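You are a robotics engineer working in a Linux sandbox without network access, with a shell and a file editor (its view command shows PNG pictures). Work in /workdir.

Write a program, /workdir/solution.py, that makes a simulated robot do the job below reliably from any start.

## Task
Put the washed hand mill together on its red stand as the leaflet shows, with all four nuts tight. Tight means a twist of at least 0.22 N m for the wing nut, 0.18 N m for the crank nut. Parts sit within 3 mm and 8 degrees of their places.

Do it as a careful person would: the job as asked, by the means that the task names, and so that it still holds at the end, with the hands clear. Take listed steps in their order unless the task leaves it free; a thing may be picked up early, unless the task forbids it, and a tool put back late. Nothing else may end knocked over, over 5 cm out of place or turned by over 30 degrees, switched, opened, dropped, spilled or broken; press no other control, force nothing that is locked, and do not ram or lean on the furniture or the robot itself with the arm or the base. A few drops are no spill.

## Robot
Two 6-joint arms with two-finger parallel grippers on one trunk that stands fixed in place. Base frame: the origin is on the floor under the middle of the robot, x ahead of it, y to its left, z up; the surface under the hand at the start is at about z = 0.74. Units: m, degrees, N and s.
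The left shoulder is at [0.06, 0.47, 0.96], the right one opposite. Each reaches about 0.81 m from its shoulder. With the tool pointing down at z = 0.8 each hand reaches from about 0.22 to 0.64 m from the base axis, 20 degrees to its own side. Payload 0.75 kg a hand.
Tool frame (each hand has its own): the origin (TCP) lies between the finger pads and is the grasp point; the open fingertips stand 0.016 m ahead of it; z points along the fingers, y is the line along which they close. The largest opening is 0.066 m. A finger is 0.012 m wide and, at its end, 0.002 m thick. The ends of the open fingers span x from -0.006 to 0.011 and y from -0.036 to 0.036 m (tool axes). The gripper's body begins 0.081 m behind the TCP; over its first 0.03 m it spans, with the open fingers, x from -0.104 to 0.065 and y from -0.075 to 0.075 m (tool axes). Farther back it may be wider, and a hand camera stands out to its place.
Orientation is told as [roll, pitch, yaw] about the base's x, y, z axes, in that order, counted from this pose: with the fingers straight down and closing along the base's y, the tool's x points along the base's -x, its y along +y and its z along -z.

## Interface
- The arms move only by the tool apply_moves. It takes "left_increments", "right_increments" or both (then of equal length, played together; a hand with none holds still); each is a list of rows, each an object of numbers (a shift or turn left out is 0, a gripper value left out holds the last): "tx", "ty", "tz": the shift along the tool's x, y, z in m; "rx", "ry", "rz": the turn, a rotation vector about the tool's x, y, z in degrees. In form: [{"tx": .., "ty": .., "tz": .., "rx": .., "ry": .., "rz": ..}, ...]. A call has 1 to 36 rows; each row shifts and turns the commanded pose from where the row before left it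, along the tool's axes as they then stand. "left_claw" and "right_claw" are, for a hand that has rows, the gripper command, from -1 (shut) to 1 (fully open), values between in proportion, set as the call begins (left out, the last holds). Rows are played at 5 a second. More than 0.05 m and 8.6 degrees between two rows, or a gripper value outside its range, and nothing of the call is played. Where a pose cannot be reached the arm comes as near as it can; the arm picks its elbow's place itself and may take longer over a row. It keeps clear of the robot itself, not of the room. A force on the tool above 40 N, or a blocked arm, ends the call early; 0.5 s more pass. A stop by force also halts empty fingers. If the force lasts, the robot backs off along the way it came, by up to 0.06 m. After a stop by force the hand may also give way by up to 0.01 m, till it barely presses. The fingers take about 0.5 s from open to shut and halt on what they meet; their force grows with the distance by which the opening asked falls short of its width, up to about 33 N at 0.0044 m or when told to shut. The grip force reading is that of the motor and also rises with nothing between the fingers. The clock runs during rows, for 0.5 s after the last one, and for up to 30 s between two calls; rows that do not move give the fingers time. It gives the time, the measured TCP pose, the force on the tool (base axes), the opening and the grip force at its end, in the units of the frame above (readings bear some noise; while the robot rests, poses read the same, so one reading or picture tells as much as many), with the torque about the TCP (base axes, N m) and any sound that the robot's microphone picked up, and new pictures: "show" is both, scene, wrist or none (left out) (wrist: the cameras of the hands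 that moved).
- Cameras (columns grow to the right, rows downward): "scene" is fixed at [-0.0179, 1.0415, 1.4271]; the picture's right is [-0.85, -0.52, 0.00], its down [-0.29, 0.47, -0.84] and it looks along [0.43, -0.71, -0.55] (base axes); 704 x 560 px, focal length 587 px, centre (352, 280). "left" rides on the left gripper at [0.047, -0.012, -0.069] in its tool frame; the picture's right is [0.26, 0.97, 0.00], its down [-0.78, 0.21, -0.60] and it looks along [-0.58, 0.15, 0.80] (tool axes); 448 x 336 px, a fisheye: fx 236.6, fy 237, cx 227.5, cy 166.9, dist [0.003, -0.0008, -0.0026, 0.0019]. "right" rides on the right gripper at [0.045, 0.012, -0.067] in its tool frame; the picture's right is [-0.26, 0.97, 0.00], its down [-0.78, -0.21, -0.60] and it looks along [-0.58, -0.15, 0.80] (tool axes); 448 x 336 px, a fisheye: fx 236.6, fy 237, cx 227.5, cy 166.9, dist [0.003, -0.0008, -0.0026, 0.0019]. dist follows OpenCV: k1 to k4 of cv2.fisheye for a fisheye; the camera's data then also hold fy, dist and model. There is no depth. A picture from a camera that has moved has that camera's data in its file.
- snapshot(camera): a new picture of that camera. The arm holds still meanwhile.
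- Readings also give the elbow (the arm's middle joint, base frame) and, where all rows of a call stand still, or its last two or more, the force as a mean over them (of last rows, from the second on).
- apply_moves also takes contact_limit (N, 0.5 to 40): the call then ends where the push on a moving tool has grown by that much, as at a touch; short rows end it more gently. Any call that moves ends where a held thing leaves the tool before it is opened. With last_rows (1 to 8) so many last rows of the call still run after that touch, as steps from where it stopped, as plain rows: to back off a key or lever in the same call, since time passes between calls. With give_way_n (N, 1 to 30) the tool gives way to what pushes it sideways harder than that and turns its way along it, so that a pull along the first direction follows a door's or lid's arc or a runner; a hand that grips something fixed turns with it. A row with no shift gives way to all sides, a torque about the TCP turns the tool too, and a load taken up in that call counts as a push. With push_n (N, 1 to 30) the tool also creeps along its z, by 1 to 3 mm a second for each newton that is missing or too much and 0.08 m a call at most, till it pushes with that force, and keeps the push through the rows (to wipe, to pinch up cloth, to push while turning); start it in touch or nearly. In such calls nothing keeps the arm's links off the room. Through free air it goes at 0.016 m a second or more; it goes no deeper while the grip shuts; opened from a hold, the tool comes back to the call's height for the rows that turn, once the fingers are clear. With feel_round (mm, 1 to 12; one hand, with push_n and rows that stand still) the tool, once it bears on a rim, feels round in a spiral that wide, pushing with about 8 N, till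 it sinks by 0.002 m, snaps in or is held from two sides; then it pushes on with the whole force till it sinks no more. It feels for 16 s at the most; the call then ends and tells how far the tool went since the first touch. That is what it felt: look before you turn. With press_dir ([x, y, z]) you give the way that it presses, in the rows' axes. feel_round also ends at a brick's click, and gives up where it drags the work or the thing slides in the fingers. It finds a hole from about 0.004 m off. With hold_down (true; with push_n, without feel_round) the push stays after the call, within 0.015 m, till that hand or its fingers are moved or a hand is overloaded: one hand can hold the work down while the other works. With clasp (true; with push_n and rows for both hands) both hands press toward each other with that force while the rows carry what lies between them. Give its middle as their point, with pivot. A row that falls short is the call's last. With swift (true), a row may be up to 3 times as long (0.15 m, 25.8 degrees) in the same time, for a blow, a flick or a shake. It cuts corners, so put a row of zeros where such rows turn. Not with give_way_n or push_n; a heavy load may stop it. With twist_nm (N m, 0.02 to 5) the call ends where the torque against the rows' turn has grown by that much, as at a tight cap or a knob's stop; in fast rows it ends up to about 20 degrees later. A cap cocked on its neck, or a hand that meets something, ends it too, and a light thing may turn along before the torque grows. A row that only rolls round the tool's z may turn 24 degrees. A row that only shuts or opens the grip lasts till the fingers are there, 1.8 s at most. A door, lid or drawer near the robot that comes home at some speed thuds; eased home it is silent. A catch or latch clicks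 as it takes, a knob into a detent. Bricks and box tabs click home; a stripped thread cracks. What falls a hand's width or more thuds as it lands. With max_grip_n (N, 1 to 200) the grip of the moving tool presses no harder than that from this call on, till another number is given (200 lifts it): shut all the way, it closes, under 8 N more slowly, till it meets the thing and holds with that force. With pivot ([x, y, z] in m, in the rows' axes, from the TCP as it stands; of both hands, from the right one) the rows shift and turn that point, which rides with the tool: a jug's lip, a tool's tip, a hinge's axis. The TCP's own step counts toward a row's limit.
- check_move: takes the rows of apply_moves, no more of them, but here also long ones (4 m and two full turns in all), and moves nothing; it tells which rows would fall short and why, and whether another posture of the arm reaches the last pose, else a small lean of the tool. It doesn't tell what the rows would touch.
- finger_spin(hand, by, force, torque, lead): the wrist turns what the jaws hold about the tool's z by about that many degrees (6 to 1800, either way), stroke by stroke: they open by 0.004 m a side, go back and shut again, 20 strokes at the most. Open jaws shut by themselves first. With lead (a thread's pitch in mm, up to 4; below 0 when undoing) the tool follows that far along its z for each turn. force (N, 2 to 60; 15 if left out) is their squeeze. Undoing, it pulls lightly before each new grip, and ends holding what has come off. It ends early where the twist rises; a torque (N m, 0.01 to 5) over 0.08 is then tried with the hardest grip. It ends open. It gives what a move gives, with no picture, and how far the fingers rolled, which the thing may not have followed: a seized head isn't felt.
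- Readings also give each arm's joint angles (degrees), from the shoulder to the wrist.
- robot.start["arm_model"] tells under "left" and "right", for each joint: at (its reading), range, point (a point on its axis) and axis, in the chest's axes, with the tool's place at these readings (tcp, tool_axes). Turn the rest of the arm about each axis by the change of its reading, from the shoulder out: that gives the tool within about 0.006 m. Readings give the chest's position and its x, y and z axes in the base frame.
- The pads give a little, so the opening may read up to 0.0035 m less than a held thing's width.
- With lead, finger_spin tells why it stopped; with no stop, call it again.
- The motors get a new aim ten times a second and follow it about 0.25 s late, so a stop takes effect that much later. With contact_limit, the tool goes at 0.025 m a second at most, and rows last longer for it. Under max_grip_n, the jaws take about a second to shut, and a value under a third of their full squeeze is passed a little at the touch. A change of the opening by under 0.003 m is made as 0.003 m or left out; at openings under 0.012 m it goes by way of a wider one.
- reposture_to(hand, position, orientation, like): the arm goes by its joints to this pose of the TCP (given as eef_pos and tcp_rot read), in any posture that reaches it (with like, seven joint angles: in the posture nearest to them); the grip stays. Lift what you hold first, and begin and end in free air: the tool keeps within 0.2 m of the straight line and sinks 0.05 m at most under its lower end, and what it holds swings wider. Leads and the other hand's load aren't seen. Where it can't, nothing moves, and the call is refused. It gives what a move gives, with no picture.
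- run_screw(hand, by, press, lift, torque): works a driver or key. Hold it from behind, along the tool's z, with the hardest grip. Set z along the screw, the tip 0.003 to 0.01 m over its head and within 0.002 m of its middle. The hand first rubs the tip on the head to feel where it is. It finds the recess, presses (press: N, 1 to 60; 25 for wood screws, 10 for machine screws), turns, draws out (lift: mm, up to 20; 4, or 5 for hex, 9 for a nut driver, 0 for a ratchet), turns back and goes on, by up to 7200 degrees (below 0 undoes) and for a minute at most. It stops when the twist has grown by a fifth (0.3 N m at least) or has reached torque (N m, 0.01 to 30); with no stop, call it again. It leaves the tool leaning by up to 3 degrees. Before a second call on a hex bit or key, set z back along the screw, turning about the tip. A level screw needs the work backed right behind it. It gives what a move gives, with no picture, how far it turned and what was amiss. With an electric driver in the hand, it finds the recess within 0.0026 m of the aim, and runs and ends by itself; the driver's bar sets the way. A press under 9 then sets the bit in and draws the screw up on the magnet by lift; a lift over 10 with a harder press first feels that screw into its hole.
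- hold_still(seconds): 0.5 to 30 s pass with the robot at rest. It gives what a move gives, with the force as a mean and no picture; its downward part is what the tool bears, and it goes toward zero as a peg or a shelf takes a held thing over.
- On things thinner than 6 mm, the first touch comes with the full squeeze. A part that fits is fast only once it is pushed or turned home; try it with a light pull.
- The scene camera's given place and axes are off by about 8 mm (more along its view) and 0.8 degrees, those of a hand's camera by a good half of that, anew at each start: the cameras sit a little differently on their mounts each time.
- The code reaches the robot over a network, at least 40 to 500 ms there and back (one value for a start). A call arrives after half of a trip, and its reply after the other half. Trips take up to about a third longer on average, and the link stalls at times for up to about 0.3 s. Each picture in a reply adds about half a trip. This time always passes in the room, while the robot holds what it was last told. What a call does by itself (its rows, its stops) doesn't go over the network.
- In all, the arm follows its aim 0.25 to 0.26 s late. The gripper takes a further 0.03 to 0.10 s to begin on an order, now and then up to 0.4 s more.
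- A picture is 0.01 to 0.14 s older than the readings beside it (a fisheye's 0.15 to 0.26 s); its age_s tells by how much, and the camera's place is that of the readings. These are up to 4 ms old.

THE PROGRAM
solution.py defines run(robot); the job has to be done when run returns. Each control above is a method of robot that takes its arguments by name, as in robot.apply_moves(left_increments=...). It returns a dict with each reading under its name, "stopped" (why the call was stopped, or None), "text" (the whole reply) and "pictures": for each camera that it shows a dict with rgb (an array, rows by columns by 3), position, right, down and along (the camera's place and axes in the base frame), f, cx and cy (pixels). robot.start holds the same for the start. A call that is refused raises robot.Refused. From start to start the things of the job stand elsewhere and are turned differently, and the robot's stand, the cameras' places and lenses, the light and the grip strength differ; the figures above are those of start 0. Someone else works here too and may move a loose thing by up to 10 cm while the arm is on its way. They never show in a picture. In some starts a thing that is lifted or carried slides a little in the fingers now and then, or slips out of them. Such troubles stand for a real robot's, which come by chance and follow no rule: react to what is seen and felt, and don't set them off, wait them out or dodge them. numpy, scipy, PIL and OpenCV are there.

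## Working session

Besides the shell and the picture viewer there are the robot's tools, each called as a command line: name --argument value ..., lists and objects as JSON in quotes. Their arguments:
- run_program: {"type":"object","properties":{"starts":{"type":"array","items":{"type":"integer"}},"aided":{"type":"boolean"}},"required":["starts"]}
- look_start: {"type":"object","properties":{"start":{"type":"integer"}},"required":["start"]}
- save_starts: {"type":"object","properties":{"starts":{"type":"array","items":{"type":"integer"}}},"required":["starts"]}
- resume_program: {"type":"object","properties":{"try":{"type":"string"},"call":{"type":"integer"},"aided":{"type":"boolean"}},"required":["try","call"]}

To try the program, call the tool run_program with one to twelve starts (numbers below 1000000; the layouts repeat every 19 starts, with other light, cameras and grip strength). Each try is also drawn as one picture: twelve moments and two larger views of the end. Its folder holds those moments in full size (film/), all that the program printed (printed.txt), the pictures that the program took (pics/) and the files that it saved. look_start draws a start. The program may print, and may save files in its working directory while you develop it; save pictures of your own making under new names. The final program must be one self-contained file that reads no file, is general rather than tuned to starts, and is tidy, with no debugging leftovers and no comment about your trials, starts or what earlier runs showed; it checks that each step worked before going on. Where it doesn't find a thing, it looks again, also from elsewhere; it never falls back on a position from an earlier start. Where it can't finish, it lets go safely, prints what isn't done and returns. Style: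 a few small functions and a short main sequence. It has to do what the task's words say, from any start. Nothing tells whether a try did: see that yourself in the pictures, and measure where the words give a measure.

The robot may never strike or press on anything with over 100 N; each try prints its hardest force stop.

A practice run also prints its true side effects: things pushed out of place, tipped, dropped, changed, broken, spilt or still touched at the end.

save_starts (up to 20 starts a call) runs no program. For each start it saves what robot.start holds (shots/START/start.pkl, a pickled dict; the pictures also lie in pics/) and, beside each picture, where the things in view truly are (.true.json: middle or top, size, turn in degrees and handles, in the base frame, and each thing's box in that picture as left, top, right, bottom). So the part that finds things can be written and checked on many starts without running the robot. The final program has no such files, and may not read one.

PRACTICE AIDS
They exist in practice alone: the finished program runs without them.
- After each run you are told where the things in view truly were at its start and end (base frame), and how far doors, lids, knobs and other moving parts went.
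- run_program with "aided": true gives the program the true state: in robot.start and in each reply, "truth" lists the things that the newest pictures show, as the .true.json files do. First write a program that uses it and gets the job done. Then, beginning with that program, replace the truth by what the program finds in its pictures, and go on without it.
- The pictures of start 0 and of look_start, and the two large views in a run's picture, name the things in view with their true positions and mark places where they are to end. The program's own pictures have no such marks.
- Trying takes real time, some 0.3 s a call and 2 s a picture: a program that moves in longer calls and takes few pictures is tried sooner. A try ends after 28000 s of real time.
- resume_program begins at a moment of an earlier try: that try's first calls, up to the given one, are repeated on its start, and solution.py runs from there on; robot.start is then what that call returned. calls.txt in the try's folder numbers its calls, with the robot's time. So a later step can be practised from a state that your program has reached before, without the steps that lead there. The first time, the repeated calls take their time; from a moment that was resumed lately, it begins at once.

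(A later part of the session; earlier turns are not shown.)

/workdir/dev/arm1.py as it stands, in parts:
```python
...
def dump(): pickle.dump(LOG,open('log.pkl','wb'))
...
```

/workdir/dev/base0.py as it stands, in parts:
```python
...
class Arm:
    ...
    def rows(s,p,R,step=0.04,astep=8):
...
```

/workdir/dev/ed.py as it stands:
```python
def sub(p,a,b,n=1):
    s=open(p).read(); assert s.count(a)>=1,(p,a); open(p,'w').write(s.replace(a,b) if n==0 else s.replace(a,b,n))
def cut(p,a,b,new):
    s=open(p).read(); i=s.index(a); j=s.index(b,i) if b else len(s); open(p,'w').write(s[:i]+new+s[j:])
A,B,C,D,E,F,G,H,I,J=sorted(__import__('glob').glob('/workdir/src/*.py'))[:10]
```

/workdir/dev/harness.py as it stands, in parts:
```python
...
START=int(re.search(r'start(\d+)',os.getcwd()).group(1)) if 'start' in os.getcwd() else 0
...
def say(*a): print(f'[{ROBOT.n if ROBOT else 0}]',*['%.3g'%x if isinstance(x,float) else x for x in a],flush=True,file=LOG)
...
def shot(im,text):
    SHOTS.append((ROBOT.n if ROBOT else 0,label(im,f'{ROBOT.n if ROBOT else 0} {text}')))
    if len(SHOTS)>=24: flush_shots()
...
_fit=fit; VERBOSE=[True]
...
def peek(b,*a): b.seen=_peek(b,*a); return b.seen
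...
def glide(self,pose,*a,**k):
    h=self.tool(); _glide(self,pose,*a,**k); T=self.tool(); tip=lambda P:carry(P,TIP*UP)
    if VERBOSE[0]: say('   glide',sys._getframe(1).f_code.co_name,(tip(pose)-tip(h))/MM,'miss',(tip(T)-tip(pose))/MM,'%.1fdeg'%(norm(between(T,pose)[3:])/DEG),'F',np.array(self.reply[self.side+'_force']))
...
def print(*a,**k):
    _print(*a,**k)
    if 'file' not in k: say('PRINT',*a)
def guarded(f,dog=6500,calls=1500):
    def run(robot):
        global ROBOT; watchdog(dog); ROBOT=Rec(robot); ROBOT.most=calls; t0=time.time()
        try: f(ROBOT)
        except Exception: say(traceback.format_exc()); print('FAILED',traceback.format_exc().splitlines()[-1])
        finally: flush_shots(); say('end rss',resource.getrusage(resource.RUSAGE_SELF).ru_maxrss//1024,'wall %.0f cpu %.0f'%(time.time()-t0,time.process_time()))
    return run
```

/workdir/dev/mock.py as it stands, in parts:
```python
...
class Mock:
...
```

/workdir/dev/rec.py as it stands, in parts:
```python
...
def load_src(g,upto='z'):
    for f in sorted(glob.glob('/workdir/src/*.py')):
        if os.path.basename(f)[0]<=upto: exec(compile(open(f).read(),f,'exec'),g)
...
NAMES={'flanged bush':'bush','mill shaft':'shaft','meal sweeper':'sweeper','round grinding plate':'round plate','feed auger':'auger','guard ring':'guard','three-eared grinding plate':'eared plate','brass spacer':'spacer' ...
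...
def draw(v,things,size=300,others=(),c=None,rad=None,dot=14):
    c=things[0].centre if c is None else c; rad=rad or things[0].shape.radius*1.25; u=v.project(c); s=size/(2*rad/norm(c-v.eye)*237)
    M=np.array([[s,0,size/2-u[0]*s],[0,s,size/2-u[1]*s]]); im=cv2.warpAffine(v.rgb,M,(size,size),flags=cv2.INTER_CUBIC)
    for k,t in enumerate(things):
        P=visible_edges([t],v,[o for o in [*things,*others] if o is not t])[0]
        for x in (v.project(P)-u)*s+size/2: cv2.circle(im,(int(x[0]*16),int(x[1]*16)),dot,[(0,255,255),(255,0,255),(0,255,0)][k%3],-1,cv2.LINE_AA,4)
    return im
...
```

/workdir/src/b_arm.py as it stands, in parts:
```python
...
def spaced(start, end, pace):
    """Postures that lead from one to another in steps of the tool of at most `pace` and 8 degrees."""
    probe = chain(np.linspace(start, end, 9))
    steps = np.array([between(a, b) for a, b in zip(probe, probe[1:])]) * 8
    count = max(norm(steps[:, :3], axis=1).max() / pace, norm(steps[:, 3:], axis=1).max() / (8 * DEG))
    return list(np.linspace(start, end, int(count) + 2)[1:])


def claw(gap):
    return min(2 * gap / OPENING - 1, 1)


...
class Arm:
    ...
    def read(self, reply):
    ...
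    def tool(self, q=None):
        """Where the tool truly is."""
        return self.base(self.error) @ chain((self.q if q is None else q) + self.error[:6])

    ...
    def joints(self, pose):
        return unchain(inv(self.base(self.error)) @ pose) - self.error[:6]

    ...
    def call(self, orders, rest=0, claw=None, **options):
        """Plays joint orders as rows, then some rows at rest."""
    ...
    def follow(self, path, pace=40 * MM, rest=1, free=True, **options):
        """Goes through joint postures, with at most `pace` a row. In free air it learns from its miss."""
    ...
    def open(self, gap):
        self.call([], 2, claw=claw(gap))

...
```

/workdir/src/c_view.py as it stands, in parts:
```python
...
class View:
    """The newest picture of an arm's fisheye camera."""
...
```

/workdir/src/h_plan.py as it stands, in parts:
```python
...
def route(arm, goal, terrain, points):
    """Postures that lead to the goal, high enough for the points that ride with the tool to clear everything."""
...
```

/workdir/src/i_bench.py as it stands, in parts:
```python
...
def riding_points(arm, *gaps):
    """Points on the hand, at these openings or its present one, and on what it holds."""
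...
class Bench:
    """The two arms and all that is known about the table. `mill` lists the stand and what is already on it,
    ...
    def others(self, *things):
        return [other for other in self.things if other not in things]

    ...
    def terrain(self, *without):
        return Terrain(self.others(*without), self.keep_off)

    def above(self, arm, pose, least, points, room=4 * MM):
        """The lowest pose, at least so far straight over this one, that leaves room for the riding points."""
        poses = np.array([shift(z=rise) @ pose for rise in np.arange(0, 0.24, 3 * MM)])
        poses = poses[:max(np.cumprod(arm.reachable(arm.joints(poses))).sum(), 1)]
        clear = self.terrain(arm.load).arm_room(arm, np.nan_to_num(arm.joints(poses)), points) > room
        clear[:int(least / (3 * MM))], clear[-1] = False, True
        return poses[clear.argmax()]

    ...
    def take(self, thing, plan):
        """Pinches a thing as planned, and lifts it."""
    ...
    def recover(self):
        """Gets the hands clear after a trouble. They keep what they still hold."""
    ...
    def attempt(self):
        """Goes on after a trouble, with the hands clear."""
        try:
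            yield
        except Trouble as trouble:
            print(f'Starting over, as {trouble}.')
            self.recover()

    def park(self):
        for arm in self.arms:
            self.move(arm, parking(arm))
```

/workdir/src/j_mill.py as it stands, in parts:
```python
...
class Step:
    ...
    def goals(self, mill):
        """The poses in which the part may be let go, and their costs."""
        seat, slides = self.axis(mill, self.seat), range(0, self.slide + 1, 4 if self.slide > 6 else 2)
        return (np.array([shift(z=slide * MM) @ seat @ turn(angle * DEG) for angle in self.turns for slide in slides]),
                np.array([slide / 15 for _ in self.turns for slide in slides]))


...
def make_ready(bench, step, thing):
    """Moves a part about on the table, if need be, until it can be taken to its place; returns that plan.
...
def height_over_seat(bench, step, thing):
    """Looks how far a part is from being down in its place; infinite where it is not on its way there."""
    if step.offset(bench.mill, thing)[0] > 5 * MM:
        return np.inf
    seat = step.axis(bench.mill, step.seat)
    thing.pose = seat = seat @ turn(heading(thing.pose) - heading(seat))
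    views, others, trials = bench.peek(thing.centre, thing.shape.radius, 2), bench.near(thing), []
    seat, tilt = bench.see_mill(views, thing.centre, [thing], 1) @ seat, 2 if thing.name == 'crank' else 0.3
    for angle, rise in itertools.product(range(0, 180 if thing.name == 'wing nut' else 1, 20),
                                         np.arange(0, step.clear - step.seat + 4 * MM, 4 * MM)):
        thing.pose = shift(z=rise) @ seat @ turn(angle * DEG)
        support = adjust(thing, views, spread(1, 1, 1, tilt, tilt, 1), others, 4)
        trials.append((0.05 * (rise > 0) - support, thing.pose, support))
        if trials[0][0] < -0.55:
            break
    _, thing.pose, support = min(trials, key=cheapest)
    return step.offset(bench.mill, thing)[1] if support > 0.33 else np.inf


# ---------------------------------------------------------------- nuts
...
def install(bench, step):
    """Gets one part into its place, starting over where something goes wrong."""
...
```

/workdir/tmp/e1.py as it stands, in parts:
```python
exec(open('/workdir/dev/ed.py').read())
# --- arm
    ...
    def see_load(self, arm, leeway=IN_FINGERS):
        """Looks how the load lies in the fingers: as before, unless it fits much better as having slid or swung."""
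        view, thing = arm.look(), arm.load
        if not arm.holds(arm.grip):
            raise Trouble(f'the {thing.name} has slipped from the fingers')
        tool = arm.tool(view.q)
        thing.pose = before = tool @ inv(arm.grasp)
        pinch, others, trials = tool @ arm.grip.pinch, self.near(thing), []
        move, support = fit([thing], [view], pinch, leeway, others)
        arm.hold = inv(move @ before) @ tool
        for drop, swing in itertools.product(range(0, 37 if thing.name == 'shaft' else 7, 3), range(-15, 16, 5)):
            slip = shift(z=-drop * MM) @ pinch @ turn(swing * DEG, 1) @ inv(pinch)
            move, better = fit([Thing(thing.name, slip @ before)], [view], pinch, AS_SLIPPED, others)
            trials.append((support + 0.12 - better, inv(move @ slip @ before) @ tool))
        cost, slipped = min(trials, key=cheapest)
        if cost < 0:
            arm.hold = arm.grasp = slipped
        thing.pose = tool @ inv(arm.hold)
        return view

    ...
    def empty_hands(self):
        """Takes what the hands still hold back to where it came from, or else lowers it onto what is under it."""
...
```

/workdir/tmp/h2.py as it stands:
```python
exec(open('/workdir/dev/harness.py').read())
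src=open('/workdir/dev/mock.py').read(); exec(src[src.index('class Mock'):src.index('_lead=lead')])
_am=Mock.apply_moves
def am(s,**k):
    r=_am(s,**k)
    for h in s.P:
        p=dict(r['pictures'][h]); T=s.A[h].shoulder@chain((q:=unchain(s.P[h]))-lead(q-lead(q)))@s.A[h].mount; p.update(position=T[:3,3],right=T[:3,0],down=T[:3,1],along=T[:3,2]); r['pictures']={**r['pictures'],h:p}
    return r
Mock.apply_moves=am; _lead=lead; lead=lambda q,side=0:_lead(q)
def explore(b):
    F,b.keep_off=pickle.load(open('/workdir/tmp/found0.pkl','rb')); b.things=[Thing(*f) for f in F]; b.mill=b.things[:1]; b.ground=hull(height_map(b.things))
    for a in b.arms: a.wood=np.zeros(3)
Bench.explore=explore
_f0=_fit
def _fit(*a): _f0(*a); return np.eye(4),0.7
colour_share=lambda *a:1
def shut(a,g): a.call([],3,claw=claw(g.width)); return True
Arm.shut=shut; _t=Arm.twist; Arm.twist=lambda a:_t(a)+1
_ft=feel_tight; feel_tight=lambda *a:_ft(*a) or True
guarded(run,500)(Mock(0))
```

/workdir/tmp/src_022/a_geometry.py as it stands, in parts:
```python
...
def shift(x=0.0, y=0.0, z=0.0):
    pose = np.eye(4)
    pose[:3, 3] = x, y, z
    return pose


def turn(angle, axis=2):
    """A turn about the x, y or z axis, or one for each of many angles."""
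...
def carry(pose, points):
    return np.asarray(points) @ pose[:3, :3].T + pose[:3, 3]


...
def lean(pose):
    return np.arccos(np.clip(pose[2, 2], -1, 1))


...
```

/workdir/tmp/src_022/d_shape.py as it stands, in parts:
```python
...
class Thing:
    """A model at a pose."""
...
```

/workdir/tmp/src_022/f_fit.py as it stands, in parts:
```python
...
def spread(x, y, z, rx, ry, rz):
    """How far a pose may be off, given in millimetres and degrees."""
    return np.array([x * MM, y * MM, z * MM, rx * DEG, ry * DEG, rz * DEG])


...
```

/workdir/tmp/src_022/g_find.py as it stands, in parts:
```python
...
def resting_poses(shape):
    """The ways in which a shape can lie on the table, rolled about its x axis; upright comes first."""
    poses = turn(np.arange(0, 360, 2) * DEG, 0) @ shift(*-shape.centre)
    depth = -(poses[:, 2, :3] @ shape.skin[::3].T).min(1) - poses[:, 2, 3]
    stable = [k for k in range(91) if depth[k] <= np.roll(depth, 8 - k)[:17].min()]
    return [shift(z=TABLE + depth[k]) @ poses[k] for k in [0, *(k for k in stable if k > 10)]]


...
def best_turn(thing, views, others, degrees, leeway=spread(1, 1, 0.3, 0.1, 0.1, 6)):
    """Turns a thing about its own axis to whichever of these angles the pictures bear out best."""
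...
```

```bash
cd /workdir && export OMP_NUM_THREADS=1 && python3 - <<'EOF'
exec(open('/workdir/dev/rec.py').read()); load_src(globals())
for n in SHAPES:
    if n in COLOURS and n not in('stand','block'): print(n,[(round(lean(r)/DEG),round((carry(r,SHAPES[n].centre)[2]-TABLE)/MM,1)) for r in resting_poses(SHAPES[n])],len(SHAPES[n].skin),len(SHAPES[n].triangles))
import json
print(json.load(open(glob.glob('shots/3/pics/*scene.true.json')[0])) if 0 else [t for t in pickle.load(open('runs/022_start118/log.pkl','rb'))[2]['truth']][:4])
EOF
tail -n 22 runs/022_start118/say.txt | cut -c1-160
```

```text
bush [(0, np.float64(17.6)), (74, np.float64(16.0)), (180, np.float64(10.4))] 2952 432
shaft [(0, np.float64(75.5)), (94, np.float64(11.7))] 5726 864
sweeper [(0, np.float64(12.9)), (180, np.float64(10.1))] 6504 480
round plate [(0, np.float64(4.5)), (180, np.float64(13.5))] 11424 576
auger [(0, np.float64(20.0)), (90, np.float64(14.9)), (180, np.float64(20.0))] 3624 288
guard [(0, np.float64(20.0)), (90, np.float64(58.0)), (180, np.float64(20.0))] 13441 400
spacer [(0, np.float64(13.0)), (90, np.float64(8.9)), (180, np.float64(13.0))] 1440 288
eared plate [(0, np.float64(4.9)), (180, np.float64(14.1))] 17568 1248
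buffer [(0, np.float64(4.5)), (100, np.float64(10.7)), (180, np.float64(4.5))] 1224 288
wing nut [(0, np.float64(8.9)), (90, np.float64(8.8)), (124, np.float64(8.7))] 3528 288
hopper [(0, np.float64(38.6)), (72, np.float64(43.3)), (180, np.float64(31.4))] 21792 576
crank [(0, np.float64(21.8)), (90, np.float64(13.0))] 11904 560
crank nut [(0, np.float64(10.3)), (90, np.float64(15.2)), (180, np.float64(7.7))] 2448 432
[{'name': 'flanged bush', 'centre': [0.604, -0.242, 0.754], 'size': [0.034, 0.032, 0.028], 'yaw': -138.0, 'tilt': 74, 'foot_top_z': [0.728, 0.78]}, {'name': 'mill shaft', 'centre': [0.54, -0.023, 0.825], 'size': [0.028, 0.028, 0.163], 'yaw': -90.0, 'tilt': 0, 'foot_top_z': [0.744, 0.907]}, {'name': 'meal sweeper', 'centre': [0.407, -0.009, 0.751], 'size': [0.087, 0.075, 0.023], 'yaw': -147.0, 'tilt': 0, 'foot_top_z': [0.74, 0.763]}, {'name': 'round grinding plate', 'centre': [0.624, 0.203, 0.749], 'size': [0.096, 0.096, 0.018], 'yaw': 4.0, 'tilt': 0, 'foot_top_z': [0.74, 0.758]}]
[83] ready bush (324,-32,17 l0) L0.3 g0 t0/0 slide 4
[86]    fit take bush 1 sup 0.70 [1.0 -0.2 0.0 -0.0 -0.0 -0.0]
[87]    glide settle [-2.2 1.2 -6.3] miss [-0.1 -0.6 1.1] 0.4deg F [-0.3 0.2 1.2]
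[88]    glide take [0.1 0.6 -13.2] miss [-0.4 0.2 1.8] 0.2deg F [1.0 -0.9 0.8]
[89]    glide settle [0.4 -0.2 -3.3] miss [0.6 0.7 -0.8] 0.4deg F [0.3 1.5 -0.4]
[90]    shut 32.8 of 34.0 True
[91]    load bush sup 0.67 [-1.3 1.0 -0.5 0.4 -0.3 0.4] gap 32.8 true-est [-3.3 -0.7 0.6] tilt 1 z 14
[92]    glide withdraw [0.0 0.0 30.0] miss [-0.9 -0.1 -3.7] 0.3deg F [0.8 -1.0 -3.2]
[93]    glide withdraw [0.9 0.1 3.7] miss [-0.9 0.3 0.3] 0.1deg F [3.8 -6.8 -2.7]
[94]    load bush sup 0.68 [0.1 -0.0 -0.2 0.2 -0.3 -0.1] gap 32.8 true-est [-3.2 -0.9 1.1] tilt 1 z 45
[95] !! call Trouble the left arm was stopped (stopped in row 8 (left hand): the held thing left the tool; the commanded pose is now the measured one)
[95] PRINT Starting over, as the left arm was stopped (stopped in row 8 (left hand): the held thing left the tool; the commanded pose is now the measured one).
[95] recover [None, 'bush']
[96]    shut 0.0 of 34.0 False
[98]    glide withdraw [0.0 0.0 18.0] miss [-0.4 0.1 -3.0] 0.3deg F [-0.2 -0.1 -1.7]
[100]    fit measure bush 2 sup 0.16 [-0.0 0.3 -0.1 1.5 -0.5 -0.3]
[100] search bush [0.4 0.1 0.9]
[180] !! search Missing the bush is nowhere to be seen
[180] PRINT Stopped, as the bush is nowhere to be seen. Not in place: bush, shaft, sweeper, round plate, auger, guard, spacer, spacer, spacer, eared plate, buff
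[180] recover [None, None]
[182]    glide withdraw [0.0 0.0 18.0] miss [-0.6 -0.5 0.7] 0.3deg F [0.4 0.8 -1.7]
[184] end rss 246 wall 1038 cpu 105
```

```bash
cd /workdir && export OMP_NUM_THREADS=1 && python3 - <<'EOF'
exec(open('dev/ed.py').read())
sub(I,"""        for drop, swing in itertools.product(range(0, 37 if thing.name == 'shaft' else 7, 3), range(-15, 16, 5)):""",
"""        drops = [0] if leeway is AS_TAKEN else range(0, 37 if thing.name == 'shaft' else 7, 3)
        for drop, swing in itertools.product(drops, range(-15, 16, 5)):""")
sub(J,"""    for angle, rise in itertools.product(range(0, 180 if thing.name == 'wing nut' else 1, 20),
                                         np.arange(0, step.clear - step.seat + 4 * MM, 4 * MM)):""",
"""    angles = range(0, 180, 20) if thing.name == 'wing nut' else [0]
    for angle, rise in itertools.product(angles, np.arange(0, step.clear - step.seat + 4 * MM, 4 * MM)):""")
sub(J,"""    _, thing.pose, support = min(trials, key=cheapest)
""","""    _, thing.pose, support = min(trials, key=cheapest)
    if thing.name == 'shaft':
        best_turn(thing, views, others, range(0, 60, 12), spread(0.3, 0.3, 0.1, 0.1, 0.1, 4))
""")
EOF
cat > dev/drops.py <<'EOF'
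# drop experiment: lets parts fall on their way, records the pictures and the truth
def pack(v): return dict(side=v.arm.side,gap=v.gap,png=cv2.imencode('.png',v.rgb)[1],focal=v.focal,centre=v.centre,bend=v.bend,q=v.q,pose=v.pose,truth=v.truth)
_vi=View.__init__
def _init(v,arm): _vi(v,arm); v.truth=arm.reply.get('truth')
View.__init__=_init
def mid(t): S=t.shape.skin; return carry(t.pose,(S.min(0)+S.max(0))/2)
def my_name(n): return NAMES.get(n,'crank nut' if 'crank nut' in n else n)
def true_entry(b,thing,views):
    T=[t for v in views for t in v.truth or [] if my_name(t['name'])==thing.name and all(norm(mid(o)-t['centre'])>0.014 for o in b.others(thing) if o.name==thing.name)]
    return T[-1] if T else None
def seeded(b,thing,t,views):
    best=[]; others=b.near(Thing(thing.name,shift(*t['centre'])))
    for roll in (range(0,PERIODS.get(thing.name,1),30) if 20<t['tilt']<160 else [0]):
      for yaw in range(0,360 if t['tilt']>3 or thing.name in PERIODS else 1,15):
        x=Thing(thing.name,turn(yaw*DEG)@turn(t['tilt']*DEG,0)@turn(roll*DEG)); x.pose=shift(*(t['centre']-mid(x)))@x.pose
        m,s=_fit([x],views[:2],shift(*x.centre),spread(4,4,1,1,1,8),others,10); best.append((s,m@x.pose))
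    out=[]
    for s,P in sorted(best,key=lambda e:-e[0])[:5]:
        x=Thing(thing.name,P); m,s=_fit([x],views,shift(*x.centre),spread(3,3,1,2,2,5),others,5); out.append((s,m@P))
    return max(out,key=cheapest)
def drop_once(b,name,rng,k):
    step=next(s for s in STEPS if s.name==name); L=[t for t in b.others(*b.mill) if t.name==name]
    if not L: return
    thing=L[rng.integers(len(L))]; say('== install',name); plan=make_ready(b,step,thing); arm=plan.arm; b.take(thing,plan)
    goal=b.above(arm,shift(z=step.clear-(plan.goal[2,3]-b.mill[0].pose[2,3]))@plan.goal@arm.hold,12*MM,riding_points(arm))
    path=[arm.q,*route(arm,arm.joints(goal),b.terrain(thing),riding_points(arm))]; rows=[q for a,c in zip(path,path[1:]) for q in spaced(a,c,25*MM)]
    n=min(rng.integers(3,12),max(len(rows)-1,1)); arm.follow(rows[:n],25*MM); say('drop',name,'row',n,'of',len(rows))
    if rng.random()<0.5:
        with suppress(Trouble): arm.glide(shift(z=8*MM)@arm.tool()@turn(rng.uniform(-12,12)*DEG,1))
    arm.open(arm.gap+8*MM); arm.open(min(arm.gap+10*MM,OPENING)); b.recover(); spot=thing.centre
    near=b.peek(thing.centre*(1,1,0)+(0,0,TABLE),0.08,4); t=true_entry(b,thing,near); close=[]
    if t and t['centre'][2]>0.7: close=b.peek(np.array(t['centre']),thing.shape.radius,3); t=true_entry(b,thing,close) or t
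    rec=dict(name=name,spot=spot,pose0=thing.pose,known=[(o.name,o.pose) for o in b.others(thing)],keep_off=cv2.imencode('.png',(b.keep_off*500).astype(np.uint8))[1],truth=t,near=[pack(v) for v in near],close=[pack(v) for v in close],
             arms={a.side:dict(error=a.error,mount=a.mount,wood=a.wood) for a in b.arms})
    if close:
        s,thing.pose=seeded(b,thing,t,close); rec.update(pose=thing.pose,support=s)
        say('fell',name,'from',(spot-TABLE*UP)/MM,'to',(np.array(t['centre'])-TABLE*UP)/MM,'tilt',t['tilt'],'sup %.2f'%s)
        for v in close[:2]: shot(draw(v,[thing],240,b.near(thing),rad=max(thing.shape.radius*1.3,0.035),dot=11),'fell %.2f'%s)
    else: say('LOST',name,(spot-TABLE*UP)/MM,t); b.things.remove(thing)
    pickle.dump(rec,open('drop_%02d.pkl'%k,'wb'))
def drops(robot):
    b=Bench(robot); rng=np.random.default_rng(START); t0=time.time(); b.park(); b.explore()
    rest=['spacer','auger','wing nut','buffer','crank nut','round plate','crank','hopper','guard','eared plate']; rng.shuffle(rest)
    todo=['bush','bush','sweeper','bush','+bush','shaft','shaft','+shaft','sweeper','sweeper',*rest]
    for k,name in enumerate(todo):
        if time.time()-t0>3300: break
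        try:
            with b.attempt():
                if name[0]=='+':
                    if any(t.name==name[1:] for t in b.things): install(b,next(s for s in STEPS if s.name==name[1:]))
                else:
                    mill=list(b.mill); n=len(b.mill)
                    for s in STEPS[:10]:
                        if s.name in('bush','shaft','eared plate') and all(t.name!=s.name for t in b.mill): b.mill.append(Thing(s.name,s.goals(b.mill)[0][0]))
                    try: drop_once(b,name,rng,k)
                    finally: b.mill=mill
            b.empty_hands()
        except Missing as e:
            say('MISSING',e); b.things=[t for t in b.things if t in b.mill or f'the {t.name} is' not in str(e)]
        except (ValueError,StopIteration,IndexError,TypeError,AttributeError): say(traceback.format_exc()); b.recover(); b.empty_hands()
    b.park()
EOF
cat > solution.py <<'EOF'
exec(open('/workdir/dev/harness.py').read())
if START in (133,136,139,142,144,150):
    exec(open('/workdir/dev/drops.py').read()); run=guarded(drops,5000,1200)
else: run=guarded(run)
EOF
python3 -c "
for s in range(133,160): print(s,s%19,end=' | ')"
cat > tmp/h3.py <<'EOF'
s=open('/workdir/tmp/h2.py').read(); exec(s[:s.rindex('guarded(')])
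exec(open('/workdir/dev/drops.py').read())
def true_entry(b,thing,views): return dict(centre=[0.4,-0.05,0.755],tilt=90 if thing.name in('shaft','wing nut') else 0)
def shut(a,g):
    ok=sys._getframe(1).f_code.co_name!='recover'; a.call([],3,claw=claw(g.width*ok)); return ok
Arm.shut=shut
guarded(drops,200)(Mock(0))
EOF
cd tmp/t_start0 && timeout 250 python3 ../h3.py 2>&1 | tail -5; grep -v "^\[[0-9]*\]    " say.txt | cut -c1-150 | tail -40
```

```text
133 0 | 134 1 | 135 2 | 136 3 | 137 4 | 138 5 | 139 6 | 140 7 | 141 8 | 142 9 | 143 10 | 144 11 | 145 12 | 146 13 | 147 14 | 148 15 | 149 16 | 150 17 | 151 18 | 152 0 | 153 1 | 154 2 | 155 3 | 156 4 | 157 5 | 158 6 | 159 7 | Starting over, as the crank cannot be taken as it lies.
[400] drop wing nut row 9 of 18
[402] recover [None, 'wing nut']
[413] fell wing nut from [454.0 179.1 145.3] to [400.0 -50.0 15.0] tilt 90 sup 0.70
[413] == install hopper
[416] ready hopper (641,725,39 l0) L0.8 g0 t21/22 slide 0
[426] drop hopper row 5 of 21
[429] recover [None, 'hopper']
[440] fell hopper from [645.9 590.8 125.1] to [400.0 -50.0 15.0] tilt 0 sup 0.70
[440] == install buffer
[442] ferry buffer (575,-124,4 l0) R0.9 g0 t16/16 -> (340,70,4 l0)
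[460] ready buffer (340,70,4 l0) L0.1 g0 t0/0 slide 0
[470] drop buffer row 10 of 18
[472] recover [None, 'buffer']
[483] fell buffer from [496.7 153.1 127.9] to [400.0 -50.0 15.0] tilt 0 sup 0.70
[483] == install round plate
[486] ready round plate (386,378,3 l0) L0.0 g0 t0/0 slide 0
[496] drop round plate row 11 of 13
[498] recover [None, 'round plate']
[512] fell round plate from [478.9 292.7 201.0] to [400.0 -50.0 15.0] tilt 0 sup 0.70
[512] == install eared plate
[515] ready eared plate (585,508,4 l0) L0.0 g0 t0/0 slide 0
[525] drop eared plate row 10 of 14
[528] recover [None, 'eared plate']
[539] fell eared plate from [544.1 323.5 171.4] to [400.0 -50.0 15.0] tilt 0 sup 0.70
[539] == install spacer
[542] ready spacer (506,409,12 l0) L0.1 g0 t0/0 slide 0
[552] drop spacer row 8 of 12
[554] recover [None, 'spacer']
[565] fell spacer from [580.9 291.5 149.4] to [400.0 -50.0 15.0] tilt 0 sup 0.70
[565] == install guard
[568] ready guard (401,545,20 l0) L0.0 g0 t0/0 slide 0
[578] drop guard row 9 of 21
[581] recover [None, 'guard']
[593] fell guard from [524.9 414.6 153.5] to [400.0 -50.0 15.0] tilt 0 sup 0.70
[593] == install auger
[596] ready auger (396,80,20 l0) L0.4 g0 t16/16 slide 0
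[606] drop auger row 9 of 15
[608] recover [None, 'auger']
[619] fell auger from [485.0 195.7 200.9] to [400.0 -50.0 15.0] tilt 0 sup 0.70
[621] end rss 199 wall 112 cpu 111
```

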